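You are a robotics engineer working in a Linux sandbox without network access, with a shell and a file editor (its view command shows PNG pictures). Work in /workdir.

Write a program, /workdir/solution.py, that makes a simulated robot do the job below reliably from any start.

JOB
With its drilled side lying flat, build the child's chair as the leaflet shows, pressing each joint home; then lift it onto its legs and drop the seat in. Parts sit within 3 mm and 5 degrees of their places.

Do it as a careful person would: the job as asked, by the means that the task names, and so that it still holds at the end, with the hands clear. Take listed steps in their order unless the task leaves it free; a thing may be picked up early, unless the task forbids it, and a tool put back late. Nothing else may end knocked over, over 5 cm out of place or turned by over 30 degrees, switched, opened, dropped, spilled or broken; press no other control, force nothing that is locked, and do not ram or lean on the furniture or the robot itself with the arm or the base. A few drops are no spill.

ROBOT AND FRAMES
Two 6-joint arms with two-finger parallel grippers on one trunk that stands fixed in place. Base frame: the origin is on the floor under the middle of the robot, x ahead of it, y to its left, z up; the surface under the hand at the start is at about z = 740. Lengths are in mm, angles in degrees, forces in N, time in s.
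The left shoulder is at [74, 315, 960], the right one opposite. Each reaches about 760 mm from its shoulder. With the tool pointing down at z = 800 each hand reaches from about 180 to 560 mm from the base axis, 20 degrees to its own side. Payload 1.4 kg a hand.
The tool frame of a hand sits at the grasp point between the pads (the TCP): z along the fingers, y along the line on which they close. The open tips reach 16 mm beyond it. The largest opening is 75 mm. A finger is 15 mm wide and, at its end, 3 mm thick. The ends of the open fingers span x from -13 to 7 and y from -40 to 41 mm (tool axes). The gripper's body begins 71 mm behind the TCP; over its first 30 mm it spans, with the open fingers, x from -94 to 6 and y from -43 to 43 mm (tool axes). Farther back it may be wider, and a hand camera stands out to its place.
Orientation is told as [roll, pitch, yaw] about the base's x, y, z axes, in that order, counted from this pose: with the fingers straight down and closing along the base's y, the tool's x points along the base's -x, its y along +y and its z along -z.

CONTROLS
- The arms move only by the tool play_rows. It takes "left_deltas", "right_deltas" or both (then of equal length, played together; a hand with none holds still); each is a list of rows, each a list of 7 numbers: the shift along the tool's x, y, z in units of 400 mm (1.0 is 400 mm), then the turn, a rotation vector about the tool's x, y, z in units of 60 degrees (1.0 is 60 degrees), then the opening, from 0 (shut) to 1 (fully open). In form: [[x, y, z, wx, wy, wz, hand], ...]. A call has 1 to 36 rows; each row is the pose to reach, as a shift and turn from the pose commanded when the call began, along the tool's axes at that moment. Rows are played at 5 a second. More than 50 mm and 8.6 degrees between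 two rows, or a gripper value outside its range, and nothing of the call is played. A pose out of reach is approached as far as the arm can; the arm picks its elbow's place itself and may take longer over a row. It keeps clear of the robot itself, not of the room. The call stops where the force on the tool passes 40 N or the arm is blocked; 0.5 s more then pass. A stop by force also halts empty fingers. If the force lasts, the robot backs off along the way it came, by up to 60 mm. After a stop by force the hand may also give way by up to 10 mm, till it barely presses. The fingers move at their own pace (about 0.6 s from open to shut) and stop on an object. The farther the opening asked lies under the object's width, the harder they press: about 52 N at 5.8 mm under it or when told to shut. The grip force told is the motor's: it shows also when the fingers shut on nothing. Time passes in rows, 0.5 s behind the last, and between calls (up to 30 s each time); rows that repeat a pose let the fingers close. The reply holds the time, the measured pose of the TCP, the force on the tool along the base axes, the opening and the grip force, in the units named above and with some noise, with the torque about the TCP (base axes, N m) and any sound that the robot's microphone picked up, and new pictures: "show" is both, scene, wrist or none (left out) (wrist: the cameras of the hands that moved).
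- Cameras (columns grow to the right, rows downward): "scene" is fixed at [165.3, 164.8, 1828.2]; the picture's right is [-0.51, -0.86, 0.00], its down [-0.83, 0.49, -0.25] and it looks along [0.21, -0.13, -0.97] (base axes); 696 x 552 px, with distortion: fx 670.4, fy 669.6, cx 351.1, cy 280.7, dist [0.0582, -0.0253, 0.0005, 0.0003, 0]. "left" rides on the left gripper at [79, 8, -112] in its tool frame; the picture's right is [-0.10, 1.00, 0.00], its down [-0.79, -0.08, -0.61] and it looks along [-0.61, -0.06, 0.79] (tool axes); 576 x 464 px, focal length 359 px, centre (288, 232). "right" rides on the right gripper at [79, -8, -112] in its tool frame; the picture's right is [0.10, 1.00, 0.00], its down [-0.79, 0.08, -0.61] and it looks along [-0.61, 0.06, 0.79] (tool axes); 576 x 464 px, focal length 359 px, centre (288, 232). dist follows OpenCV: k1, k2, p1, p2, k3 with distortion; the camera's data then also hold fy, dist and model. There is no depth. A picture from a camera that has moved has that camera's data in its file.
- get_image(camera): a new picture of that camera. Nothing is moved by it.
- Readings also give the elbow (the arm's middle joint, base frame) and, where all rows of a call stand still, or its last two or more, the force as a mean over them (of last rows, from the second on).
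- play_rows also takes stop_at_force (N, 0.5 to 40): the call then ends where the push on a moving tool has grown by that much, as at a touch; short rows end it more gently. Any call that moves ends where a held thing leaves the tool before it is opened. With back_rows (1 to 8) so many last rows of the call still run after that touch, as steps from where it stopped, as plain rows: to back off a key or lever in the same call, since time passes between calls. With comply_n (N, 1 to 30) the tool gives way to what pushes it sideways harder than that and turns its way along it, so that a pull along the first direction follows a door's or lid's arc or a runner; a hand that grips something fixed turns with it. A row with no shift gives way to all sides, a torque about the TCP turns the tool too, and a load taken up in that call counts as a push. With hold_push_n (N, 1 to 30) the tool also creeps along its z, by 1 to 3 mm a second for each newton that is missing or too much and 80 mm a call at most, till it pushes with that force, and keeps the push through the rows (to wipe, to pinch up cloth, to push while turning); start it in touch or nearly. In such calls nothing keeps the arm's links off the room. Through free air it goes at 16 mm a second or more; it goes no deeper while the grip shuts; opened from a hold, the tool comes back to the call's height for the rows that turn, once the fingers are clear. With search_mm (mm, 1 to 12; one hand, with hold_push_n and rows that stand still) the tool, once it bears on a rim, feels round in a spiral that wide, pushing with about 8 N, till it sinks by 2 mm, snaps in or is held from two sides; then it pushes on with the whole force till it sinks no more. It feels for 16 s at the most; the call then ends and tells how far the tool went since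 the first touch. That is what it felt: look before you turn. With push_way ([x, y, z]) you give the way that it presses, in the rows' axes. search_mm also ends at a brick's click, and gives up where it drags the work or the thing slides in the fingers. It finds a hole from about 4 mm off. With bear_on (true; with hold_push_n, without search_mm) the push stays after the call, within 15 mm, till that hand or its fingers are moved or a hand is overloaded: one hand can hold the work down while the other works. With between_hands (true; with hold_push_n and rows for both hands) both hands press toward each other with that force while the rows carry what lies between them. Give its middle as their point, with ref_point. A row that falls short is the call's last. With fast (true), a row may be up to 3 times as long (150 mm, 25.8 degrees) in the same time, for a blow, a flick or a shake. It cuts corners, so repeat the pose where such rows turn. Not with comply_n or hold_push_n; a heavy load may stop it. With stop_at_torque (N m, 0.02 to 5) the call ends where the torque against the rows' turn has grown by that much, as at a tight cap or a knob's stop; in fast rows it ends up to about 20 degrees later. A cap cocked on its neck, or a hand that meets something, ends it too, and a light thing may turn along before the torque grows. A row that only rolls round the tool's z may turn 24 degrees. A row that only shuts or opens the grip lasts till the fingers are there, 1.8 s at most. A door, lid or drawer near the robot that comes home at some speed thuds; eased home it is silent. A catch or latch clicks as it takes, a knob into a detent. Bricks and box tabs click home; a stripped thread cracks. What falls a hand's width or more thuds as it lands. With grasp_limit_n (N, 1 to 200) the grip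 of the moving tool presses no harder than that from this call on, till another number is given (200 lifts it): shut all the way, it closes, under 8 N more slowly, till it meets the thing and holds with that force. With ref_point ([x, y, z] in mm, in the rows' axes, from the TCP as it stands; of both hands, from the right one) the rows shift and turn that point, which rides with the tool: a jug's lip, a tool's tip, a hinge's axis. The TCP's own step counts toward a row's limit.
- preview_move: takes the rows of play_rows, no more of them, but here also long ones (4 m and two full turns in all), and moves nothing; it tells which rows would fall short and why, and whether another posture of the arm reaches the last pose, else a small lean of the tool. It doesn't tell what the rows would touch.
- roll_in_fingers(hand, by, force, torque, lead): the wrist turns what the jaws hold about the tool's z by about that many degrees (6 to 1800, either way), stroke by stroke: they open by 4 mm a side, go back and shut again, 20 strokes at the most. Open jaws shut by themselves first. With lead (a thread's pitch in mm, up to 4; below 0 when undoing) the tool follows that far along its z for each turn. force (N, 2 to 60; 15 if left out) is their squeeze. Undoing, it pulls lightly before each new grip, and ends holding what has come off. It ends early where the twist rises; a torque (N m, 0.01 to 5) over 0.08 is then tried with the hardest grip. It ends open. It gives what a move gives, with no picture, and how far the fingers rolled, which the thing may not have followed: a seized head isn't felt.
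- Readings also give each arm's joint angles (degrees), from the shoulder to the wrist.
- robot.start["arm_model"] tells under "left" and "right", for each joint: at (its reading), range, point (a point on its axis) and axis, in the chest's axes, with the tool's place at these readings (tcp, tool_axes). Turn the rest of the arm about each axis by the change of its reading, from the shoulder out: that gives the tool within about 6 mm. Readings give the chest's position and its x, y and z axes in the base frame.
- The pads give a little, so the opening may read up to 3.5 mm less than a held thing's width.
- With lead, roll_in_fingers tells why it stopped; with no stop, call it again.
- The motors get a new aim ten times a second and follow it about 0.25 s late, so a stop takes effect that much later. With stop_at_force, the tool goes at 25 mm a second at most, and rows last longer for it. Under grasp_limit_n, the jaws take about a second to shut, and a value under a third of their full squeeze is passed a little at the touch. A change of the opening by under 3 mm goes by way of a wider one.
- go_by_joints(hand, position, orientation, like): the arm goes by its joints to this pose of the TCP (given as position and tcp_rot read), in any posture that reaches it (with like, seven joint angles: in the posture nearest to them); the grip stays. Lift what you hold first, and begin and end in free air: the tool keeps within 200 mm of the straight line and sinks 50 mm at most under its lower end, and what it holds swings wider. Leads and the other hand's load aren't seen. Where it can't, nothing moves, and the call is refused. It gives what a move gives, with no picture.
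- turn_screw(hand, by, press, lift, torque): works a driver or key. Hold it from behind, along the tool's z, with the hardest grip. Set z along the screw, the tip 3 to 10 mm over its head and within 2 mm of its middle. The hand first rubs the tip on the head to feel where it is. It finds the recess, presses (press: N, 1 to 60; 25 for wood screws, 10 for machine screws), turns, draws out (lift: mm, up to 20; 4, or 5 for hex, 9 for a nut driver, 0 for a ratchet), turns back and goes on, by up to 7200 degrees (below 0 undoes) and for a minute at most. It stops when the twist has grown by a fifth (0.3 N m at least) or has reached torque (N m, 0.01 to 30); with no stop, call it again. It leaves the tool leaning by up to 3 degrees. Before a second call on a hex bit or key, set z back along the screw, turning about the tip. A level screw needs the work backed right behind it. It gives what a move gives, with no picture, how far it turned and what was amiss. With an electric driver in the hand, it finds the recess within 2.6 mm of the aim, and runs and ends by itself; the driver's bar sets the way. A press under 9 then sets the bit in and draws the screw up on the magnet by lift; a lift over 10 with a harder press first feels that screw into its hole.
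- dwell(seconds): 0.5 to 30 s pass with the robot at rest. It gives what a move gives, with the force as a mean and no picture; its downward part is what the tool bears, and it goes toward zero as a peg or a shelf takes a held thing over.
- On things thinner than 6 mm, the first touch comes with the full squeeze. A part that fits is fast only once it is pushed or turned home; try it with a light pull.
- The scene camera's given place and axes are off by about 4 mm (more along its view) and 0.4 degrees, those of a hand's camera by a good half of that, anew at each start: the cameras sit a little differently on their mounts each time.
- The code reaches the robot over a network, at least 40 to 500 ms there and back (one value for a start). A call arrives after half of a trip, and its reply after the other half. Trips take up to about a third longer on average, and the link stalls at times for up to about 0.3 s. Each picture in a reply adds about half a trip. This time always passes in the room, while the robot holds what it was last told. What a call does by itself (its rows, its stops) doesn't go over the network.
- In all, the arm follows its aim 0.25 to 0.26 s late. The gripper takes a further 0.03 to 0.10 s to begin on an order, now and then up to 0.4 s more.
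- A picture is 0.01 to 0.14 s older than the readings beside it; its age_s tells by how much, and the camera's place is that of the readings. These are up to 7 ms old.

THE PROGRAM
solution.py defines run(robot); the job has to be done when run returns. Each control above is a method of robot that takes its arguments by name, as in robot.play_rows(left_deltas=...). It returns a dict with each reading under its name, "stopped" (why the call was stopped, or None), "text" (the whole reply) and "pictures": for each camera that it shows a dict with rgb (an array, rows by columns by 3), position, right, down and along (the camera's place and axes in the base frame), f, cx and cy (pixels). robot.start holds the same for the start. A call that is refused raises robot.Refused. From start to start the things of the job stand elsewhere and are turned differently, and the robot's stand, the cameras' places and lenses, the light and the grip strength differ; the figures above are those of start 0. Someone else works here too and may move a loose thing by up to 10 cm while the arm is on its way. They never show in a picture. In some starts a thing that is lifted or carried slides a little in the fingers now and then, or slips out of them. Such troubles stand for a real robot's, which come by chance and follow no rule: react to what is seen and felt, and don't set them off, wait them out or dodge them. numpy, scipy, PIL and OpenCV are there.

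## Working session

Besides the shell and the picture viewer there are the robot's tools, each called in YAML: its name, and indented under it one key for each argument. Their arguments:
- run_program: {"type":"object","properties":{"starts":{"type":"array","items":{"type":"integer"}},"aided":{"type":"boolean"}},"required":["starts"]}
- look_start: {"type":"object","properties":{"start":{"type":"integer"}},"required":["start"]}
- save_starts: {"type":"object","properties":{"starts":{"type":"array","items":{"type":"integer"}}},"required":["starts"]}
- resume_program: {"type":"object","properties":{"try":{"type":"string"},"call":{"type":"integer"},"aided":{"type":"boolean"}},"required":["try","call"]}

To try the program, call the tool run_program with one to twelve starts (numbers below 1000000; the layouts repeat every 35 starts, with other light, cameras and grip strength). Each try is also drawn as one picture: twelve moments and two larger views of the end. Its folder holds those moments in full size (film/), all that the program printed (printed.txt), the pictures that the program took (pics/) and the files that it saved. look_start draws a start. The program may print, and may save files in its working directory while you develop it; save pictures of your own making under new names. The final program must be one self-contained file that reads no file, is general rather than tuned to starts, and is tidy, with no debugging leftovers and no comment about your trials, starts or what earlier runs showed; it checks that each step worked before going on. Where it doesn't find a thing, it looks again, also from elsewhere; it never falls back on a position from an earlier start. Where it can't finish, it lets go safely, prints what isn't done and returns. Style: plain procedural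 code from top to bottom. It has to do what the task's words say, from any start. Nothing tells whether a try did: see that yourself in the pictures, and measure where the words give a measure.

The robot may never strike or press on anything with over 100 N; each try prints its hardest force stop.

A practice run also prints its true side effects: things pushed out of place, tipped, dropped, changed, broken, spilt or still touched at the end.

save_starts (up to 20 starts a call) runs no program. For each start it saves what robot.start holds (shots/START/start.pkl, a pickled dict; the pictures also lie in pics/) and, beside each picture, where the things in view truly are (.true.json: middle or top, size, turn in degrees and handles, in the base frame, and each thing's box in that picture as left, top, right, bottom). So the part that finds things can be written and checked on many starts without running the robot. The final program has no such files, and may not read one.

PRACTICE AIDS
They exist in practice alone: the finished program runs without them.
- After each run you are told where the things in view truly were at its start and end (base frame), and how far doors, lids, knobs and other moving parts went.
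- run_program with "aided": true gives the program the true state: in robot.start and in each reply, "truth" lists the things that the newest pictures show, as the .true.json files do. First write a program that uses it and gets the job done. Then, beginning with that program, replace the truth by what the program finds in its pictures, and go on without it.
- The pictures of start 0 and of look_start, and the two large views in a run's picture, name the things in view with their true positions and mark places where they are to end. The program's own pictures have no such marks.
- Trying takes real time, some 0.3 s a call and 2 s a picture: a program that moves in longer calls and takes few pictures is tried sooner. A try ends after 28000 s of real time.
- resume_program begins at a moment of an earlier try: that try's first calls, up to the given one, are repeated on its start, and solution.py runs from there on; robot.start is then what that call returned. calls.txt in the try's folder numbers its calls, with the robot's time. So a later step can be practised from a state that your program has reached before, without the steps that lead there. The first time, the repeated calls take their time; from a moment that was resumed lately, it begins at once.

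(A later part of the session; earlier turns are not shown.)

```bash
cd /workdir; ls; wc -l src/*; ls runs | tail -8; cat dev/mk.sh; cat dev/trace.py; cat dev/e12.py; cat dev/sub.py
```

```text
__pycache__
dev
pics
runs
shots
solution.py
src
start0
v
  139 src/a_geometry.py
  103 src/b_arm.py
  168 src/c_belief.py
  274 src/d_vision.py
  121 src/d_zfind.py
  235 src/e_motion.py
  235 src/f_look.py
  292 src/g_handle.py
  346 src/h_build.py
   43 src/i_run.py
 1956 total
020_start0
020_start12
020_start24
020_start7
021_start1
021_start16
021_start3
021_start32
#!/bin/bash
# usage: mk.sh experiment.py
cd /workdir; (echo 'import os; os.environ["OMP_NUM_THREADS"]=os.environ["OPENBLAS_NUM_THREADS"]="1"'; cat src/[a-y]_*.py dev/trace.py dev/$1; cat <<'F'

def run(robot):
    import traceback
    t0=_time.time()
    try: main(Logged(robot))
    except Exception: note(traceback.format_exc()); print(traceback.format_exc()[-500:])
    finally:
        note('wall',_time.time()-t0,'cpu',_time.process_time()); checkpoint('end'); _pk.dump((robot.start,DEV['log']),open('log.pkl','wb'))
F
) > solution.py; python3 -m py_compile solution.py
import pickle as _pk, time as _time
DEV={'n':0,'log':[],'draw':True,'out':None,'t':0}
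np.set_printoptions(precision=2,suppress=True,linewidth=220)
def note(*a):
    if DEV['out'] is None: DEV['out']=open('notes.txt','w',buffering=1)
    print(f"[{DEV['t']:.0f}s c{len(DEV['log'])}]",*[(round(float(x),2) if isinstance(x,(float,np.floating)) else x) for x in a],file=DEV['out'])
def trace_view(view,shares):
    DEV['n']+=1
    note('  view',DEV['n'],view['camera'],len(shares),' '.join(f'{k}:{v:.2f}' for k,v in shares.items() if (v<.7 and THINGS[k]['parent']!='tray') or THINGS[k]['parent'] in ARMS))
    if not DEV['draw']: return
    names=[n for n in bodies() if THINGS[n]['solids'][0]['colour']!=OTHER]
    im=cv2.resize((255*(view['rgb']/255)**.7).astype('u1'),None,fx=1.5,fy=1.5,interpolation=cv2.INTER_CUBIC)[...,::-1].copy()
    if names:
        l=outline(view,names)
        if len(l['X']):
            t,g=find_edges(view,l['pixels'],l['normals'],l['kind'],3)
            for p,ok in zip(l['pixels'],g&(abs(t)<1.5)): cv2.circle(im,tuple(int(x) for x in (((p+.5)*1.5-.5)*16)),14,(0,255,0) if ok else (0,0,255),-1,cv2.LINE_AA,4)
    cv2.imwrite(f"v{DEV['n']:03d}_{view['camera']}.jpg",im,[cv2.IMWRITE_JPEG_QUALITY,85])
def dump_state():
    return _pk.dumps(({k:{a:b for a,b in v.items() if a!='solids'} for k,v in THINGS.items()},{k:solid_key(v['solids']) for k,v in THINGS.items()},ARMS,LENSES,BELIEF,globals().get('JOB')))
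def _named(): return dict(FRAME=FRAME,DOWEL=DOWEL,TRAY=TRAY,SEAT=SEAT,TRUNK=TRUNK,SEAT_STAND=SEAT_STAND,**{f'R{w}':v for w,v in RAILS.items()})
def solid_key(s):
    for k,v in _named().items():
        if s is v: return k
    return s
def load_state(b):
    t,s,a,l,be,j=_pk.loads(b); THINGS.clear(); THINGS.update(t); ARMS.update(a); LENSES.update(l); BELIEF.update(be)
    if j is not None: JOB.update(j)
    for k in t: THINGS[k]['solids']=_named()[s[k]] if isinstance(s[k],str) else s[k]
def checkpoint(tag=''):
    note('CHECKPOINT',tag); open(f"state{len(DEV['log']):04d}.pkl",'wb').write(dump_state())
class Logged:
    def __init__(s,r): s.r=r; s.start=r.start; s.Refused=r.Refused
    def __getattr__(s,k):
        def f(**kw):
            r=getattr(s.r,k)(**kw); DEV['t']=r.get('time',DEV['t']); DEV['log'].append((k,kw,{a:b for a,b in r.items() if a!='pictures'}))
            if r.get('truth'): DEV['truth']=r['truth']
            ex=[l for l in r['text'].split('\n') if not l.startswith(('time','left_','right_','chest','left joints','right joints','stops so far'))]
            if ex and k!='get_image': note('   >>',' | '.join(ex))
            return r
        return f
def truth(name):
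    T=where(name); key={'dowel':'dowel','lower':'left side','upper':'right side','seat':'drop-in','tray':'zzz'}.get(name.split()[0]) or {36:'pine',18:'thin',48:'wide'}[RAIL_WIDTHS[int(name[-1])]]
    c=[t for t in DEV.get('truth',[]) if key in t['name']]
    if not c: return '|-'
    t=min(c,key=lambda t:np.linalg.norm(t['centre']-T[:3,3]))
    if np.linalg.norm(t['centre']-T[:3,3])>30 and ' ' in name: return '|-'
    return f"|{name} T{[int(x) for x in t['centre']]} y{t['yaw']:.0f} t{t['tilt']} d{(T[:3,3]-t['centre']).round(1)}"
def resume(robot,path):
    load_state(open('/workdir/runs/'+path,'rb').read()); take_readings(robot.start)
def main(robot):
    survey(robot); checkpoint('surveyed')
    steps=([(lay_out_side,)]+[(fit_dowel,k,False) for k in (5,4,1,3,0,2)]+[(fit_rail,k) for k in (0,1,2,3,5,4)]+[(fit_dowel,k,True) for k in (5,4,1,3,0,2)]
       +[(fit_upper,)]+[(press_joint,k) for k in (0,2,3,1,4,5)]+[(stand_up,),(drop_seat_in,)])
    for s in steps:
        note('STEP',s[0].__name__,s[1:])
        if not persist(robot,*s): return
        checkpoint(s[0].__name__)
    for h in SIDE: park(robot,h)
    track(picture(robot,'scene'))
def sub(f,a,b):
    f='/workdir/'+(f if '.' in f else f'src/{f}.py'); s=open(f).read(); assert s.count(a)==1,(f,a,s.count(a)); open(f,'w').write(s.replace(a,b))
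def between(f,a,b,new):
    f='/workdir/'+(f if '.' in f else f'src/{f}.py'); s=open(f).read(); assert s.count(a)==1,(f,a,s.count(a)); i=s.index(a); j=s.index(b,i+1) if b else len(s); open(f,'w').write(s[:i]+new+s[j:])
```

```bash
cd /workdir; cat src/a_geometry.py src/b_arm.py src/c_belief.py
```

```text
"""Builds the child's chair on its side, stands it on its legs and drops the seat in.

One Kalman filter holds the places of all parts and the errors of the arms and cameras. It is
fed by matching the parts' outlines with the edges in the pictures. Lengths are mm, angles rad.
"""
import itertools

import cv2
import numpy as np
from scipy.spatial import ConvexHull
from scipy.spatial.transform import Rotation

DEG = np.pi / 180
TABLE = 740.0
UP = np.array([0.0, 0.0, 1.0])
RANDOM = np.random.default_rng(0)


class Mishap(Exception):
    """A step did not work out."""


# ---------------------------------------------------------------- geometry


def rot(axis, angle):
    c, s = np.cos(angle), np.sin(angle)
    if axis == 0:
        return np.array([[1, 0, 0], [0, c, -s], [0, s, c]])
    if axis == 1:
        return np.array([[c, 0, s], [0, 1, 0], [-s, 0, c]])
    return np.array([[c, -s, 0], [s, c, 0], [0, 0, 1]])


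def pose(R, p=(0, 0, 0)):
    T = np.eye(4)
    T[:3, :3], T[:3, 3] = R, p
    return T


def shift(x, y, z):
    T = np.eye(4)
    T[:3, 3] = x, y, z
    return T


def turns(n):
    """A full turn about z in n equal steps."""
    return [pose(rot(2, 2 * np.pi * k / n)) for k in range(n)]


def inv(T):
    return pose(T[:3, :3].T, -T[:3, :3].T @ T[:3, 3])


def apply(T, points):
    return np.asarray(points, float) @ T[:3, :3].T + T[:3, 3]


def twist(v):
    """The pose that a shift v[:3] and a rotation vector v[3:] make."""
    return pose(cv2.Rodrigues(np.array(v[3:], float))[0], v[:3])


def untwist(T):
    return np.r_[T[:3, 3], Rotation.from_matrix(T[:3, :3]).as_rotvec()]


def adjoint(T):
    """Carries a small motion from the frame T into the frame that T is given in."""
    x, y, z = T[:3, 3]
    A = np.zeros((6, 6))
    A[:3, :3] = A[3:, 3:] = T[:3, :3]
    A[:3, 3:] = np.array([[0, -z, y], [z, 0, -x], [-y, x, 0]]) @ T[:3, :3]
    return A


def apart(A, B):
    """Distance and angle between two poses."""
    v = untwist(inv(A) @ B)
    return np.linalg.norm(v[:3]), np.linalg.norm(v[3:])


def heading(T):
    return np.arctan2(T[1, 0], T[0, 0])


def wrapped(angle, period=2 * np.pi):
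    return (angle + period / 2) % period - period / 2


# ---------------------------------------------------------------- shapes

MAT, DARK, PALE, CARD, OTHER = range(5)


def solid(corners, colour):
    """A convex body: its faces, its edges and points strung along these."""
    corners = np.array(corners, float)
    planes = np.unique(ConvexHull(corners).equations.round(5) + 0.0, axis=0)
    on = np.abs(corners @ planes[:, :3].T + planes[:, 3]) < 0.03
    edges, points = [], []
    for a, b in itertools.combinations(range(len(planes)), 2):
        ends = np.flatnonzero(on[:, a] & on[:, b])
        if len(ends) == 2:
            p, q = corners[ends]
            edges.append((*ends, a, b))
            points.append(np.linspace(p, q, min(int(np.linalg.norm(q - p) / 7), 60) + 2))
    middle = corners.mean(0)
    return {"corners": corners, "planes": planes, "edges": np.array(edges), "colour": colour,
            "points": np.unique(np.vstack(points), axis=0), "middle": middle,
            "radius": np.linalg.norm(corners - middle, axis=1).max()}


def box(x, y, z, colour=OTHER):
    """Each extent is a pair of limits or half a width."""
    return solid(list(itertools.product(*[e if np.ndim(e) else (-e, e) for e in (x, y, z)])), colour)


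def turned(profile, colour, x=0, y=0):
    """A round body from (radius, height) pairs."""
    return solid([(x + r * np.cos(a), y + r * np.sin(a), z)
                  for r, z in profile for a in np.arange(12) * np.pi / 6], colour)


# A side frame: x from the feet to the top of the back, y towards the chair's front.
FRAME = [box(200, (-110, -82.1), 9, DARK), box((-200, -10), (82.1, 110), 9, DARK),
         box((-46.1, -10.1), 82.1, (-7, 8.1), PALE), box((-154.8, -135.2), 82.1, (-7.8, 7.2), DARK)]
HOLES = np.array([(-28, 96), (-28, -96), (-115, 96), (-115, -96), (85, -96), (168, -96)], float)
RAIL_WIDTHS = (36, 36, 18, 18, 48, 48)
RAILS = {w: [box(w / 2, 9, 110, PALE if w == 36 else DARK)] for w in RAIL_WIDTHS}
DOWEL = [turned([(3, -20), (4.05, -18.5), (4.05, 18.5), (3, 20)], PALE)]
SOCKETS = np.array(list(itertools.product((-45, 0, 45), (-48, -16, 16, 48))), float)
TRAY = [box(65, 68, (3.5, 4.8), CARD)] + [turned([(9, 4), (9, 21)], CARD, x, y) for x, y in SOCKETS]
# The seat: x towards the chair's back, the origin in the middle of its top.
SEAT = [solid([(x, s * y, z) for x, y in ((-112, 123), (-107, 128), (83.5, 128)) for s in (-1, 1) for z in (-9, 0)], PALE),
        box((83.5, 112), 108, (-9, 0), PALE), box(78, (92, 109), (-23, -9)), box(78, (-109, -92), (-23, -9))]
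SEAT_STAND = [box(48, 55, (-69, -9))]

# ---------------------------------------------------------------- the arms

SIDE = {"left": 1, "right": -1}
PARTNER = {"left": "right", "right": "left"}
AXES = (2, 1, 1, 1, 0, 2)
LOW = np.array([-148, -88, 22, -88, -88, -118]) * DEG
HIGH = np.array([148, 118, 175, 88, 88, 118]) * DEG
STIFFNESS = np.array([80, 80, 80, 10, 10, 10]) * 1000.0
TCP = np.array([44, 0, 166.3])
MASSES = ((1, 1.3, (0, 0, 132)), (2, 0.9, (-55, 0, 122)), (3, 0.45, (-30, 0, 55)),
          (4, 0.35, (0, 0, 10)), (5, 0.6, (10, 0, 75)))
LINKS = {1: [box(36, 36, (0, 230)), box(45, 48, (215, 305))],
         2: [box((-95, -25), 36, (-30, 280))],
         3: [box((-72, 32), 34, (-32, 42)), box((-102, 32), 32, (42, 106))],
         6: [box((-76, -12), 32, (-196, -101)), box((-94, 6), 48, (-101, -69)), box((-16, 80), 14, (-132, -114)),
             box((70, 104), 24, (-138, -104))]}
FINGERS = {s: [solid([(x, s * y, z) for x, z, thick in ((7, 16, 2.5), (-4, 16, 2.5), (7, -15, 7.5), (-30, -15, 7.5))
                      for y in (0, thick)], OTHER),
               solid([(x, s * y, z) for x, z, thick in ((7, -15, 7.5), (-30, -15, 7.5), (7, -53, 24), (-66, -53, 24),
                                                        (7, -69, 24), (-80, -69, 24)) for y in (0, thick)], OTHER)]
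           for s in (-1, 1)}
FINGERS[-1].append(box((-10, 8), (0, 38), (-76, -63)))
TRUNK = [box((-80, 160), 450, (825, 872)), box((-90, -10), 40, (872, 1700))]


def shoulder(hand):
    return np.array([60.0, 300 * SIDE[hand], 960])


def fingers(T, gap):
    return [(T @ shift(0, s * gap / 2, 0), FINGERS[s]) for s in (-1, 1)]


def chain(hand, q):
    """The frames of the six links and of the tool."""
    frames = [pose(rot(2, q[0]), shoulder(hand))]
    for k, offset in enumerate(((20, 0, 0), (0, 0, 264), (-60, 0, 245), (0, 0, 74), (0, 0, 0)), 1):
        frames.append(frames[-1] @ pose(rot(AXES[k], q[k]), offset))
    return frames + [frames[-1] @ shift(*TCP)]


def forward(hand, q):
    return chain(hand, q)[6]


def inverse(hand, T):
    """Joint angles for a tool pose; a pose too far away gives a stretched elbow."""
    w = T[:3, 3] - T[:3, :3] @ TCP - shoulder(hand)
    swing = np.arctan2(w[1], w[0])
    M = rot(2, -swing) @ T[:3, :3]
    pitch = np.arctan2(M[0, 2], M[2, 2]) % (2 * np.pi)
    r, h = np.hypot(w[0], w[1]) - 20 - 74 * np.sin(pitch), w[2] - 74 * np.cos(pitch)
    fore = np.hypot(60, 245)
    bend = np.arccos(np.clip((r * r + h * h - 264 ** 2 - fore ** 2) / (2 * 264 * fore), -1, 1))
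    upper = np.arctan2(r, h) - np.arctan2(fore * np.sin(bend), 264 + fore * np.cos(bend))
    elbow = bend + np.arctan2(60, 245)
    return np.array([swing, upper, elbow, pitch - upper - elbow,
                     -np.arcsin(np.clip(M[1, 2], -1, 1)), np.arctan2(M[1, 0], M[1, 1])])


def leeway(q):
    """How far the joint nearest to its end is from it."""
    return min((q - LOW).min(), (HIGH - q).min())


def screws(frames):
    """The small motion about the base's origin that each joint makes, as columns."""
    frames = np.array(frames[:6])
    axes, points = frames[np.arange(6), :3, AXES].T, frames[:, :3, 3].T
    return np.vstack([points[[1, 2, 0]] * axes[[2, 0, 1]] - points[[2, 0, 1]] * axes[[1, 2, 0]], axes])


def torques(frames, point, force):
    return screws(frames).T @ np.r_[force, np.cross(point, force)]


def error_terms(hand, q, slack):
    """The true joint angles are the readings plus these terms times an arm's unknowns:
    offset, sag, backlash, scale error and a remainder that changes from move to move."""
    frames = chain(hand, q)
    motions, weight = screws(frames), np.zeros(6)
    for k, kg, centre in MASSES:
        x, y, _ = apply(frames[k], centre)
        weight[:k + 1] += kg * 0.00981 * np.dot((-1, -y, x), motions[2:5, :k + 1])
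    return np.tile(np.eye(6), 5) * np.concatenate([np.ones(6), weight, np.clip(slack + weight / 0.05, -1, 1), q, np.ones(6)])


def camera_mount(hand):
    s = SIDE[hand]
    axes = [[-0.0975 * s, 0.9952, 0], [-0.7869, -0.0771 * s, -0.6123], [-0.6094, -0.0597 * s, 0.7906]]
    return pose(Rotation.from_matrix(np.transpose(axes)).as_matrix(), (79.1, 7.8 * s, -111.5))


def tool_pose(point, yaw, lean, roll=0.0):
    """Lean 0 points the fingers down, a quarter turn points them level along yaw."""
    return pose(rot(2, yaw) @ rot(1, np.pi - lean) @ rot(2, roll), point)


def bearing(hand, point):
    d = point - shoulder(hand)
    return np.arctan2(d[1], d[0])


# ---------------------------------------------------------------- what is known

THINGS = {}
ARMS = {}
LENSES = {}
BELIEF = {"mean": np.zeros(0), "cov": np.zeros((0, 0))}
WOBBLE = np.array([0.06, 0.04, 0.05, 0.12, 0.1, 0.1]) * DEG


def spread(mm, degrees):
    return np.r_[np.broadcast_to(mm, 3), np.broadcast_to(degrees, 3) * DEG]


def lying(mm, degrees):
    return spread((mm, mm, 0.1), (0.03, 0.03, degrees))


def add_unknowns(sigma):
    n = len(BELIEF["mean"])
    BELIEF["mean"] = np.pad(BELIEF["mean"], (0, len(sigma)))
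    BELIEF["cov"] = np.pad(BELIEF["cov"], (0, len(sigma)))
    BELIEF["cov"][n:, n:] = np.diag(np.square(sigma))
    return slice(n, n + len(sigma))


def true_joints(hand, q, slack=0.0):
    return q + error_terms(hand, q, slack) @ BELIEF["mean"][ARMS[hand]["at"]]


def where(name):
    """The pose in the base frame of a thing, a hand or a camera."""
    if name is None:
        return np.eye(4)
    if name in ARMS:
        arm = ARMS[name]
        return where(name + " base") @ forward(name, arm["q"] + arm["terms"] @ BELIEF["mean"][arm["at"]])
    thing = THINGS[name]
    return where(thing["parent"]) @ thing["T"] @ twist(BELIEF["mean"][thing["at"]])


def sensitivity(name):
    """How a pose moves, about the base's origin, with each unknown."""
    if name is None:
        return np.zeros((6, len(BELIEF["mean"])))
    if name in ARMS:
        arm = ARMS[name]
        J = sensitivity(name + " base")
        frames = chain(name, arm["q"] + arm["terms"] @ BELIEF["mean"][arm["at"]])
        J[:, arm["at"]] += adjoint(where(name + " base")) @ screws(frames) @ arm["terms"]
        return J
    J = sensitivity(THINGS[name]["parent"])
    J[:, THINGS[name]["at"]] += adjoint(where(name))
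    return J


def loosen(name, sigma, frame=None):
    """Allows for an unknown motion of a thing, along and about the axes of a frame."""
    T, at = where(name), THINGS[name]["at"]
    A = adjoint(inv(T) @ (shift(*T[:3, 3]) if frame is None else frame)) * sigma
    BELIEF["cov"][at, at] += A @ A.T


def put(name, T, sigma, parent=None, solids=()):
    """Enters a thing at a pose relative to its parent, forgetting where it was."""
    if name not in THINGS:
        THINGS[name] = {"at": add_unknowns(np.zeros(6)), "solids": solids}
    at = THINGS[name]["at"]
    THINGS[name].update(T=T, parent=parent, lost=False, suspect=False)
    BELIEF["mean"][at] = BELIEF["cov"][at] = BELIEF["cov"][:, at] = 0
    loosen(name, sigma)


def attach(name, parent):
    """From now on the thing moves with this parent."""
    T, thing = where(name), THINGS[name]
    A = adjoint(inv(T)) @ (sensitivity(name) - sensitivity(parent))
    BELIEF["cov"][thing["at"]] = A @ BELIEF["cov"]
    BELIEF["cov"][:, thing["at"]] = BELIEF["cov"] @ A.T
    thing.update(T=inv(where(parent)) @ T, parent=parent)


def relabel(name, S):
    """Turns the frame of a symmetric thing within the thing."""
    A, at = adjoint(inv(S)), THINGS[name]["at"]
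    BELIEF["cov"][at] = A @ BELIEF["cov"][at]
    BELIEF["cov"][:, at] = BELIEF["cov"][:, at] @ A.T
    THINGS[name]["T"] = THINGS[name]["T"] @ S


def doubt(name, other, point):
    """The standard deviations of a point of one thing relative to another, along the base's axes."""
    J = (adjoint(shift(*-point)) @ (sensitivity(name) - sensitivity(other)))[:3]
    return np.sqrt(np.abs(np.diag(J @ BELIEF["cov"] @ J.T)))


def rides_on(name, carrier):
    while name in THINGS and name != carrier:
        name = THINGS[name]["parent"]
    return name == carrier


def bodies():
    return [name for name, thing in THINGS.items() if thing["solids"] and not thing["lost"]]


def parts_known():
    return [name for name in bodies() if THINGS[name]["solids"][0]["colour"] != OTHER]


def arm_shapes(hand, q, gap):
    """The (pose, solids) pairs of an arm at these true joint angles; the gripper's body comes first."""
    base = where(hand + " base")
    frames = [base @ T for T in chain(hand, q)]
    return [(frames[k], LINKS[k]) for k in (6, 3, 2, 1)] + fingers(frames[6], gap)


def present_arm(hand):
    arm = ARMS[hand]
    return arm_shapes(hand, arm["q"] + arm["terms"] @ BELIEF["mean"][arm["at"]], arm["gap"])


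def joints_for(hand, T):
    """The joint readings at which the tool truly has this pose."""
    q = inverse(hand, inv(where(hand + " base")) @ T)
    return 2 * q - true_joints(hand, q)


def read_pose(reply, hand):
    R = Rotation.from_euler("xyz", reply[hand + "_tcp_rot"], degrees=True).as_matrix()
    return pose(R @ rot(1, np.pi), reply[hand + "_position"])


def take_readings(reply):
    for hand, arm in ARMS.items():
        q = inverse(hand, read_pose(reply, hand))
        moved = q - arm["q"]
        keep = np.exp(-np.abs(moved).max() / (15 * DEG)) * (0.8 if np.abs(moved).max() > 0.3 * DEG else 0.97)
        last = slice(arm["at"].stop - 6, arm["at"].stop)
        BELIEF["mean"][last] *= keep
        BELIEF["cov"][last] *= keep
        BELIEF["cov"][:, last] *= keep
        BELIEF["cov"][last, last] += np.diag(WOBBLE ** 2) * (1 - keep ** 2)
        slack = np.clip(arm["slack"] - moved / (0.13 * DEG), -1, 1)
        arm.update(q=q, slack=slack, terms=error_terms(hand, q, slack), gap=reply[hand + "_finger_gap"],
                   force=np.array(reply.get(hand + "_mean force", reply[hand + "_force"])))


def begin_belief(start):
    scene = start["pictures"]["scene"]
    axes = Rotation.from_matrix(np.transpose([scene["right"], scene["down"], scene["along"]])).as_matrix()
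    put("scene camera", pose(axes, scene["position"]), spread(5, 0.4))
    put("trunk", np.eye(4), np.zeros(6), solids=TRUNK)
    for hand in SIDE:
        q = inverse(hand, read_pose(start, hand))
        sigma = np.r_[1, 1, 1, 2.5, 2.5, 2.5, 0, 0.06, 0.06, 0.4, 0.4, 0.4, [0.08] * 6, [0.25] * 6] * DEG
        at = add_unknowns(np.r_[sigma, WOBBLE])
        BELIEF["mean"][at][12:18] = np.array([0.13, 0, 0, 0.1, 0.05, 0.05]) * DEG
        ARMS[hand] = {"at": at, "q": q, "aim": q, "slack": np.zeros(6), "bias": np.zeros(6), "opening": 75.0,
                      "holds": None, "burden": (np.zeros(3), 0.0)}
        put(hand + " base", np.eye(4), np.zeros(6))
        loosen(hand + " base", spread(6, (0.5, 0.5, 0.1)), shift(*shoulder(hand)))
    take_readings(start)
    for hand in SIDE:
        put(hand + " camera", camera_mount(hand), spread(1.8, 0.15), hand)
    for camera in ("scene", "left", "right"):
        LENSES[camera] = {"at": add_unknowns([0.002, 0.4, 0.3]), "mat": None}
```

```bash
cd /workdir; cat src/d_vision.py src/d_zfind.py
```

```text
# ---------------------------------------------------------------- seeing

FINGER_EDGES = np.array([[(7, 2.93, 9.2), (7, 6.51, -10.82)], [(7, 9.23, -18.48), (7, 21.17, -46.93)],
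                         [(-44.2, 1.48, -30.29), (-26.27, 0.25, -10.71)]])
SEARCH_STAGES = (((1.3, 7), (0.5, 5)), ((0.6, 5), (0.25, 4), (0.1, 3)))


def above(x, limit, softness):
    return 0.5 + 0.5 * np.tanh((x - limit) / softness)


def sorted_pixels(camera, rgb):
    """Sorts the pixels by their colour relative to the green mat's."""
    logs = np.log(cv2.GaussianBlur(rgb, (0, 0), 0.9) + 6)
    tones = np.dstack([logs.mean(2), logs[..., 0] - logs[..., 1], logs[..., 1] - logs[..., 2]])
    lens, few = LENSES[camera], tones[::3, ::3].reshape(-1, 3)
    if lens["mat"] is None:
        green = few[(few[:, 2] - few[:, 1] > 0.22) & (few[:, 2] > -0.02)]
    else:
        green = few[(np.abs(few - lens["mat"]) < (0.7, 0.05, 0.06)).all(1)]
    if len(green) > 1500 or lens["mat"] is None:
        lens["mat"] = np.r_[np.percentile(green[:, 0], 60), np.median(green[:, 1:], axis=0)]
    light, red, yellow = np.moveaxis(tones - lens["mat"].astype(np.float32), 2, 0)
    mat = (1 - above(red, 0.085, 0.04)) * above(light, -1.05, 0.15)
    pale = above(red + yellow, 0.23, 0.06) * (1 - mat) * above(light, -0.95, 0.15)
    dark = (1 - mat) * (1 - pale) * above(-light, 0.5, 0.15)
    wood = pale * above(red + yellow, 0.37, 0.04)
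    return {"rgb": rgb, "kinds": np.dstack([1 - mat, dark, pale, wood]), "green": mat * (np.abs(yellow) < 0.1)}


def make_view(camera, picture):
    view = {"camera": camera, "f": np.array([picture["f"], picture.get("fy", picture["f"])]),
            "dist": picture.get("dist", np.zeros(5)), "centre": np.array([picture["cx"], picture["cy"]]) - 0.5,
            "T": where(camera + " camera"), **sorted_pixels(camera, picture["rgb"].astype(np.float32))}
    rows, columns = view["rgb"].shape[:2]
    pixels = np.dstack(np.meshgrid(np.arange(3.5, columns, 8), np.arange(3.5, rows, 8)))
    rays = np.dstack([(pixels - view["centre"]) / view["f"], np.ones(pixels.shape[:2])])
    rays[..., :2] += (pixels - project(view, rays)) / view["f"]
    robot = present_arm("left") + present_arm("right") + [(np.eye(4), TRUNK)]
    met = np.isfinite(cast(robot, view["T"][:3, 3], rays.reshape(-1, 3) @ view["T"][:3, :3].T)[0])
    view["hidden"] = cv2.resize(grown(met.reshape(rays.shape[:2]), 1).astype(np.uint8), (columns, rows)) > 0
    return view


def project(view, points):
    x, y = points[..., 0] / points[..., 2], points[..., 1] / points[..., 2]
    k1, k2, p1, p2, k3 = view["dist"]
    r = x * x + y * y
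    s = 1 + r * (k1 + r * (k2 + r * k3)) + BELIEF["mean"][LENSES[view["camera"]]["at"]][0]
    return view["centre"] + view["f"] * np.stack([x * s + 2 * p1 * x * y + p2 * (r + 2 * x * x),
                                                  y * s + p1 * (r + 2 * y * y) + 2 * p2 * x * y], -1)


def in_picture(view, points):
    ahead = (points[..., 2] > 30) & (np.abs(points[..., :2]).max(-1) < points[..., 2])
    pixels = project(view, np.where(ahead[..., None], points, 1))
    return ahead & (pixels > 5).all(-1) & (pixels < np.array(view["rgb"].shape[1::-1]) - 6).all(-1), pixels


def sample(image, pixels):
    return cv2.remap(image, pixels.astype(np.float32), None, cv2.INTER_LINEAR, borderMode=cv2.BORDER_REPLICATE)


def cast(shapes, eye, rays):
    """For each ray: at what multiple of its length it first meets a solid, and that solid's colour."""
    depth, colour = np.full(len(rays), np.inf), np.full(len(rays), MAT)
    units = rays / np.linalg.norm(rays, axis=1)[:, None]
    for T, solids in shapes:
        local_eye = apply(inv(T), eye)
        for s in solids:
            to = apply(T, s["middle"]) - eye
            beside = to @ to - s["radius"] ** 2
            near = np.flatnonzero(units @ to > np.sqrt(beside)) if beside > 0 else np.arange(len(rays))
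            rate = (s["planes"][:, :3] @ T[:3, :3].T) @ rays[near].T + 1e-12
            t = -(s["planes"][:, :3] @ local_eye + s["planes"][:, 3])[:, None] / rate
            enter, leave = np.where(rate < 0, t, -np.inf).max(0), np.where(rate > 0, t, np.inf).min(0)
            hit = (enter < leave) & (enter > 0) & (enter < depth[near])
            depth[near[hit]], colour[near[hit]] = enter[hit], s["colour"]
    return depth, colour


def edge_points(name, eye, focal):
    """Rows of point, direction, colour and weight along the edges of a thing that face the eye."""
    rows = []
    for s in THINGS[name]["solids"]:
        if s["colour"] == OTHER:
            continue
        facing = (s["planes"][:, :3] @ eye + s["planes"][:, 3] > 0)[s["edges"][:, 2:]].sum(1)
        p, q = s["corners"][s["edges"][(facing == 1) | (facing == 2) & (len(s["planes"]) == 6), :2].T]
        length = np.linalg.norm(q - p, axis=1)
        pixels = length * focal / np.maximum(np.linalg.norm((p + q) / 2 - eye, axis=1), 120)
        counts = (pixels / np.clip(pixels / 12, 3, 7)).astype(int) + 1
        k = np.repeat(np.arange(len(p)), counts)
        t = (np.arange(len(k)) - (np.cumsum(counts) - counts)[k] + 0.5) / counts[k]
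        rows.append(np.c_[p[k] + t[:, None] * (q - p)[k], ((q - p) / length[:, None])[k], np.full(len(k), s["colour"]),
                          (np.minimum(pixels / 8, np.sqrt(pixels / 8)) / counts)[k]])
    return np.vstack(rows)


def outline(view, names):
    """The points of these things at which the picture should show a change of colour."""
    camera = where(view["camera"] + " camera")
    rows = []
    for k, name in enumerate(names):
        M = inv(camera) @ where(name)
        E = edge_points(name, inv(M)[:3, 3], view["f"][0])
        rows.append(np.c_[apply(M, E[:, :3]), E[:, 3:6] @ M[:3, :3].T, E[:, 6:], np.full(len(E), k)])
    E = np.vstack(rows)
    E = E[in_picture(view, E[:, :3])[0]]
    X = E[:, :3]
    pixels = project(view, X)
    normals = (project(view, X + E[:, 3:6]) - pixels)[:, ::-1] * (1, -1)
    normals /= np.linalg.norm(normals, axis=1)[:, None] + 1e-9
    aside = np.pad(normals, ((0, 0), (0, 1))) * X[:, 2:] / view["f"][0]
    rays = np.vstack([X + k * aside for k in (0, -3, -0.2, 0.2, 3, -6, 6)]) @ camera[:3, :3].T
    shapes = [(where(n), THINGS[n]["solids"]) for n in bodies() if n != "room"] + present_arm("left") + present_arm("right")
    depth, colour = (a.reshape(7, -1) for a in cast(shapes, camera[:3, 3], rays))
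    own = colour == E[:, 6]
    beyond = np.where(own[2], colour[3], colour[2])
    good = ((depth[0] > 1 - 0.5 / X[:, 2]) & (colour[1] == colour[2]) & (colour[3] == colour[4]) & (own[2] != own[3])
            & (colour != OTHER).all(0) & ((E[:, 6] != CARD) | (beyond == MAT)))
    normals[own[3]] *= -1
    kind = np.where(E[:, 6] == DARK, 1, np.where(beyond == CARD, 3, 2))
    found = {"X": X, "pixels": pixels, "normals": normals, "kind": kind, "weight": E[:, 7], "owner": E[:, 8].astype(int)}
    return {key: value[good] for key, value in found.items()}


def pixel_rates(view, X, ways):
    """How far points move in the picture, along the given ways, with a small motion in the camera's frame."""
    g = np.c_[ways, -(ways * X[:, :2]).sum(1) / X[:, 2]] * view["f"][0] / X[:, 2:]
    return np.c_[g, np.cross(X, g)]


def find_edges(view, pixels, normals, kind, reach):
    """How far along each normal the colour kind ends, and whether such an end was found."""
    t = np.arange(-2 * reach - 8, 2 * reach + 9) / 2
    lines = pixels[:, None] + t[:, None] * normals[:, None]
    along, each = (normals[:, ::-1] * (1, -1))[:, None], np.arange(len(pixels))
    own = sample(view["kinds"], lines)[each, :, kind]
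    rgb = np.mean([sample(view["rgb"], lines + k * along) for k in (-1.5, -0.5, 0.5, 1.5)], axis=0)
    fit = own[:, 3:-13] * (1 - own[:, 13:-3])
    slope = np.linalg.norm(rgb[:, 10:-6] - rgb[:, 6:-10], axis=2)
    slope = np.minimum(slope / (slope * (fit > 0.3) + 1e-3).max(1)[:, None], 1)
    best = (np.minimum(fit, 0.5) * (0.5 + slope) * (1 - 0.3 * (t[8:-8] / reach) ** 2)).argmax(1)
    around = rgb[each[:, None], best[:, None] + np.arange(17)]
    change = around[:, 12:15].mean(1) - around[:, 2:5].mean(1)
    steep = np.einsum("ntc,nc->nt", around[:, 4:-2] - around[:, 2:-4], change)
    steep = np.maximum(steep - 0.3 * steep.max(1)[:, None], 0)
    return t[best + 8] + steep @ np.arange(-2.5, 3, 0.5) / (steep.sum(1) + 1e-9), fit[each, best] > 0.3


def rough_match(view, line, root, unsure, stages):
    """Tries random changes of the unknowns, root @ z, and gives the z whose outline fits best."""
    some = np.argsort(RANDOM.random(len(unsure)) / np.minimum(unsure, 5) ** 2)[:220]
    X, pixels, normals, kind, owner, weight = (line[key][some] for key in ("X", "pixels", "normals", "kind", "owner", "weight"))
    motion = root[:-3].reshape(-1, 6, root.shape[1])[owner]
    rates = np.stack([np.einsum("ni,nij->jn", pixel_rates(view, X, np.tile(way, (len(X), 1))), motion)
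                      for way in np.eye(2)], -1)
    best, each = np.zeros((1, root.shape[1])), np.arange(len(X))
    for width, step in stages:
        tries = np.repeat(best, 1500 // len(best), axis=0)
        tries = np.vstack([best, tries + width * RANDOM.normal(size=tries.shape) * RANDOM.uniform(0.2, 1.3, (len(tries), 1))])
        at = pixels + np.tensordot(tries, rates, 1)
        inside, outside = (sample(view["kinds"], at + s * step * normals)[:, each, kind] for s in (-1, 1))
        best = tries[np.argsort(-(inside * (1 - outside)) @ weight)[:12]]
    return best[0]


def match(view, names):
    """Fits the unknowns to a picture. Gives the new mean and covariance, for each thing in sight the
    share of its outline that was found, and the things that took a random search. The belief is left as it was."""
    prior, cov = BELIEF["mean"].copy(), BELIEF["cov"]
    camera, lens = view["camera"] + " camera", LENSES[view["camera"]]["at"]
    result, rough = (prior, cov, {}), []
    for round_ in range(9):
        line = outline(view, names)
        n = len(line["X"])
        if n < 6:
            break
        into, own = adjoint(inv(where(camera))), sensitivity(camera)
        G = np.vstack([into @ (sensitivity(name) - own) for name in names] + [np.eye(len(prior))[lens]])
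        S = G @ cov @ G.T
        A = np.zeros((n, len(G)))
        A[np.arange(n)[:, None], 6 * line["owner"][:, None] + np.arange(6)] = pixel_rates(view, line["X"], line["normals"])
        A[:, -3:] = np.c_[((line["pixels"] - view["centre"]) * line["normals"]).sum(1), line["kind"] == 1, line["kind"] > 1]
        unsure = np.sqrt(((A @ S) * A).sum(1))
        if round_ == 0:
            reach = int(np.clip(3 * np.sort(unsure)[-4] + 2, 4, 14))
            rough = [name for k, name in enumerate(names) if (unsure[line["owner"] == k] > 5).sum() > 3]
        if rough and round_ < 2:
            values, vectors = np.linalg.eigh(S)
            values, vectors = values[values > 1e-11], vectors[:, values > 1e-11]
            z = rough_match(view, line, vectors * np.sqrt(values), unsure, SEARCH_STAGES[round_])
            BELIEF["mean"] = BELIEF["mean"] + cov @ G.T @ (vectors / np.sqrt(values)) @ z
            continue
        offsets, found = find_edges(view, line["pixels"], line["normals"], line["kind"], reach)
        offsets -= A[:, -2:] @ BELIEF["mean"][lens][1:]
        misfit, total = offsets, offsets + A @ G @ (BELIEF["mean"] - prior)
        noise = np.hypot(0.45, 0.15 * view["f"][0] / line["X"][:, 2])
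        for k in range(8):
            w = found * line["weight"] / noise ** 2 / (1 + (misfit / np.maximum(reach / 1.5 ** k, 1.5 * noise)) ** 2) ** 2
            H = A.T @ (A * w[:, None])
            gain = np.linalg.inv(np.eye(len(S)) + H @ S)
            pull = gain @ (A.T @ (w * total))
            misfit = total - A @ S @ pull
        BELIEF["mean"] = prior + cov @ G.T @ pull
        hits = found & (np.abs(misfit) < 2.5 * noise)
        result = (BELIEF["mean"], cov - cov @ G.T @ gain @ H @ G @ cov,
                  {name: np.r_[hits[line["owner"] == k], 1, 1].mean() for k, name in enumerate(names) if (line["owner"] == k).sum() >= 6})
        moved = np.percentile(np.abs(offsets - misfit), 98)
        if reach <= 4 and moved < 2:
            break
        reach = int(np.clip(2 * moved, max(reach // 2, 3), reach))
    BELIEF["mean"] = prior
    return *result, rough


def best_match(view, names):
    """Tries again where a fit that hangs on chance leaves something unexplained."""
    fits = [match(view, names)]
    while len(fits) < 3 and any(fits[-1][2].get(name, 0) < 0.75 for name in fits[-1][3]):
        fits.append(match(view, names))
    return max(fits, key=lambda fit: sum(share - 0.5 for share in fit[2].values()))[:3]


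def adopt(mean, cov):
    BELIEF.update(mean=mean, cov=(cov + cov.T) / 2)
    for thing in THINGS.values():
        thing["T"] = thing["T"] @ twist(mean[thing["at"]])
        mean[thing["at"]] = 0


def track(view, names=None):
    """Learns from the things that the picture shows about where they are expected.
    Gives the share of each one's outline that was found."""
    names, shares = names or parts_known(), {}
    while names:
        mean, cov, seen = best_match(view, names)
        shares.update(seen)
        poor = [name for name in seen if seen[name] < 0.5]
        if all(THINGS[name]["solids"] is DOWEL and THINGS[name]["parent"] not in ARMS for name in poor) and len(poor) < len(seen):
            adopt(mean, cov)
            break
        names = [name for name in seen if name not in poor]
    view["T"] = where(view["camera"] + " camera")
    for name in shares:
        THINGS[name]["suspect"] |= shares[name] < 0.15 and THINGS[name]["parent"] is None
    trace_view(view, shares)  #DEV
    return shares


def sight_fingers(view):
    """Finds how a hand's camera sits on its mount from the outline of the fingers."""
    hand = view["camera"]
    prior, cov, at = BELIEF["mean"].copy(), BELIEF["cov"], THINGS[hand + " camera"]["at"]
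    lines = np.array([(np.linspace(a, b, 12)[::s] + (0, ARMS[hand]["gap"] / 2, 0)) * (1, s, 1)
                      for s in (-1, 1) for a, b in FINGER_EDGES])
    for reach in (18, 12, 8, 5, 3, 3):
        X = apply(inv(where(hand + " camera")) @ where(hand), lines)
        pixels = project(view, X)
        normals = np.repeat((pixels[:, -1] - pixels[:, 0])[:, ::-1] * (1, -1), 12, axis=0)
        normals /= np.linalg.norm(normals, axis=1)[:, None]
        offsets, found = find_edges(view, pixels.reshape(-1, 2), normals, np.zeros(len(normals), int), reach)
        A = -pixel_rates(view, X.reshape(-1, 3), normals)[found]
        noise = np.diag(0.6 * (1 + (offsets[found] * 4 / reach) ** 2))
        gain = cov[:, at] @ A.T @ np.linalg.inv(A @ cov[at, at] @ A.T + noise)
        BELIEF["mean"] = prior + gain @ (offsets[found] + A @ BELIEF["mean"][at])
    if (found & (np.abs(offsets) < 0.7)).sum() >= 30:
        adopt(BELIEF["mean"], cov - gain @ A @ cov[at])
        return True
    BELIEF["mean"] = prior
    return False


# ---------------------------------------------------------------- finding things

GRID = np.stack(np.meshgrid(np.arange(100, 860, 2.0), np.arange(-760, 660, 2.0), indexing="ij"), -1)


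def silhouette(view, shapes):
    """Which pixels of a view the shapes cover."""
    image = np.zeros(view["rgb"].shape[:2], np.uint8)
    back = inv(view["T"])
    for T, solids in shapes:
        for s in solids:
            X = apply(back @ T, s["corners"])
            if (np.abs(X[:, :2]).max(1) > 1.1 * X[:, 2]).any():
                X = apply(back @ T, s["points"])
                X = X[np.abs(X[:, :2]).max(1) < 1.1 * X[:, 2]]
            if len(X):
                cv2.fillConvexPoly(image, cv2.convexHull(np.round(project(view, X) * 16).astype(np.int32)), 1, shift=4)
    return image


def grown(mask, cells):
    return cv2.dilate(mask.astype(np.uint8), np.ones((2 * cells + 1,) * 2)) > 0


def evidence(view, name, colour):
    """For each pixel: above 0 if it has this colour and no other thing explains it, below 0 on bare mat."""
    others = [(where(n), [s for s in THINGS[n]["solids"] if s["colour"] != OTHER and min(s["colour"], PALE) == colour])
              for n in bodies() if not rides_on(n, name)]
    bare = cv2.erode(1 - view["kinds"][..., 0], np.ones((3, 3)))
    return -2 * bare + view["kinds"][..., colour] * ~grown(silhouette(view, others), 2)


def slice_at(view, layer, height):
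    """A picture layer carried onto a level plane, and where the view sees that plane."""
    seen, pixels = in_picture(view, apply(inv(view["T"]), np.dstack([GRID, np.full(GRID.shape[:2], height)])))
    return sample(layer, pixels), seen & (sample(view["hidden"].astype(np.uint8), pixels) == 0)


def footprint(shapes, size=GRID.shape[:2], origin=GRID[0, 0]):
    """The shapes from above, drawn on a grid of 2 mm."""
    image = np.zeros(size, np.uint8)
    for T, solids in shapes:
        for s in solids:
            cells = (apply(T, s["corners"])[:, 1::-1] - origin[::-1]) / 2
            cv2.fillConvexPoly(image, cv2.convexHull(np.round(cells * 16).astype(np.int32)), 1, shift=4)
    return image > 0


def likely_poses(views, parts, rest, turn, allowed):
    """Scores and poses at which a thing may lie that rests in the pose rest, turned by up to turn."""
    corners = apply(rest, np.vstack([s["corners"] for solids, _ in parts for s in solids]))
    maps = []
    for _, layers in parts:
        values, seen = zip(*(slice_at(view, layer, corners[:, 2].max() - 3) for view, layer in zip(views, layers)))
        maps.append(((np.array(values) * seen).sum(0) / np.maximum(np.sum(seen, axis=0), 1)).astype(np.float32))
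    half = int(np.linalg.norm(corners[:, :2], axis=1).max() / 2) + 6
    best, best_yaw = np.zeros(GRID.shape[:2], np.float32), np.zeros(GRID.shape[:2])
    for yaw in np.arange(0, turn, max(3 * DEG, 3 / half)):
        score = 0
        for (solids, _), values in zip(parts, maps):
            body = footprint([(pose(rot(2, yaw)) @ rest, solids)], (2 * half + 1,) * 2, np.full(2, -2.0 * half))
            rim = grown(body, 4) & ~body
            kernel = (body / body.sum() - 0.4 * rim / rim.sum()) / len(parts)
            score = score + cv2.filter2D(values, -1, kernel.astype(np.float32)) * allowed
        best_yaw[score > best] = yaw
        best = np.maximum(best, score)
    poses, least = [], max(0.3, 0.7 * best.max())
    while best.max() > least and len(poses) < 5:
        cell = np.unravel_index(best.argmax(), best.shape)
        poses.append((best[cell], pose(rot(2, best_yaw[cell]), (*GRID[cell], 0)) @ rest))
        best[np.linalg.norm(GRID - GRID[cell], axis=2) < 30] = 0
        best[footprint([(poses[-1][1], solids) for solids, _ in parts])] = 0
    return poses


def covered(views, parts, T):
    """The evidence that a thing covers in the views, and how many pixels that is."""
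    total = np.zeros(2)
    for solids, layers in parts:
        for view, layer in zip(views, layers):
            mask = silhouette(view, [(T, solids)]) & ~view["hidden"]
            total += np.array([cv2.mean(layer, mask)[0], 1]) * cv2.countNonZero(mask)
    return total


def best_fit(views, name, rests, turn, allowed, tilt=0):
    """The pose, out of those that the rests give, in which a thing explains the views best, or None."""
    solids = [s for s in THINGS[name]["solids"] if s["colour"] != OTHER][:1 if name == "tray" else 4]
    parts = [([s for s in solids if min(s["colour"], PALE) == colour], [evidence(view, name, colour) for view in views])
             for colour in {min(s["colour"], PALE) for s in solids}]
    size = max(s["radius"] for s in solids)
    fits = []
    for rest in rests:
        for promise, T in likely_poses(views, parts, rest, turn, allowed):
            score = covered(views, parts, T)
            for step in np.geomspace(10, 1, 250 if tilt else 120):
                v = RANDOM.normal(size=6) * (1, 1, tilt, tilt / size, tilt / size, 1 / size) * step * RANDOM.integers(0, 2, 6)
                other = pose(twist(v)[:3, :3] @ T[:3, :3], T[:3, 3] + v[:3])
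                score, T = max((score, T), (covered(views, parts, other), other), key=lambda pair: pair[0][0])
            note('    cand', name, T[:3, 3], heading(T) / DEG, promise, score[0], score[0] / (score[1] + 1))  #DEV
            if score[0] > (0.3, 0.6)[len(solids) > 1] * score[1] + 10:
                fits.append((promise * score[0] ** 2 / score[1], T))
    return max(fits, key=lambda fit: fit[0])[1] if fits else None


def merged(views):
    """One scene view out of several, with the arms left out where possible."""
    shown = np.array([~view["hidden"] for view in views], np.float32)[..., None] + 1e-4
    rgb = sum(view["rgb"] * weight for view, weight in zip(views, shown)) / shown.sum(0)
    return dict(views[0], hidden=shown.max(0)[..., 0] < 1, **sorted_pixels("scene", rgb))


def mat_map(views):
    """Where any of the views shows the bare mat."""
    mat = np.zeros(GRID.shape[:2], bool)
    for view in views:
        values, seen = slice_at(view, view["green"], TABLE)
        mat |= ~grown(~(seen & (values > 0.5)), 2)
    return grown(mat, 2)
```

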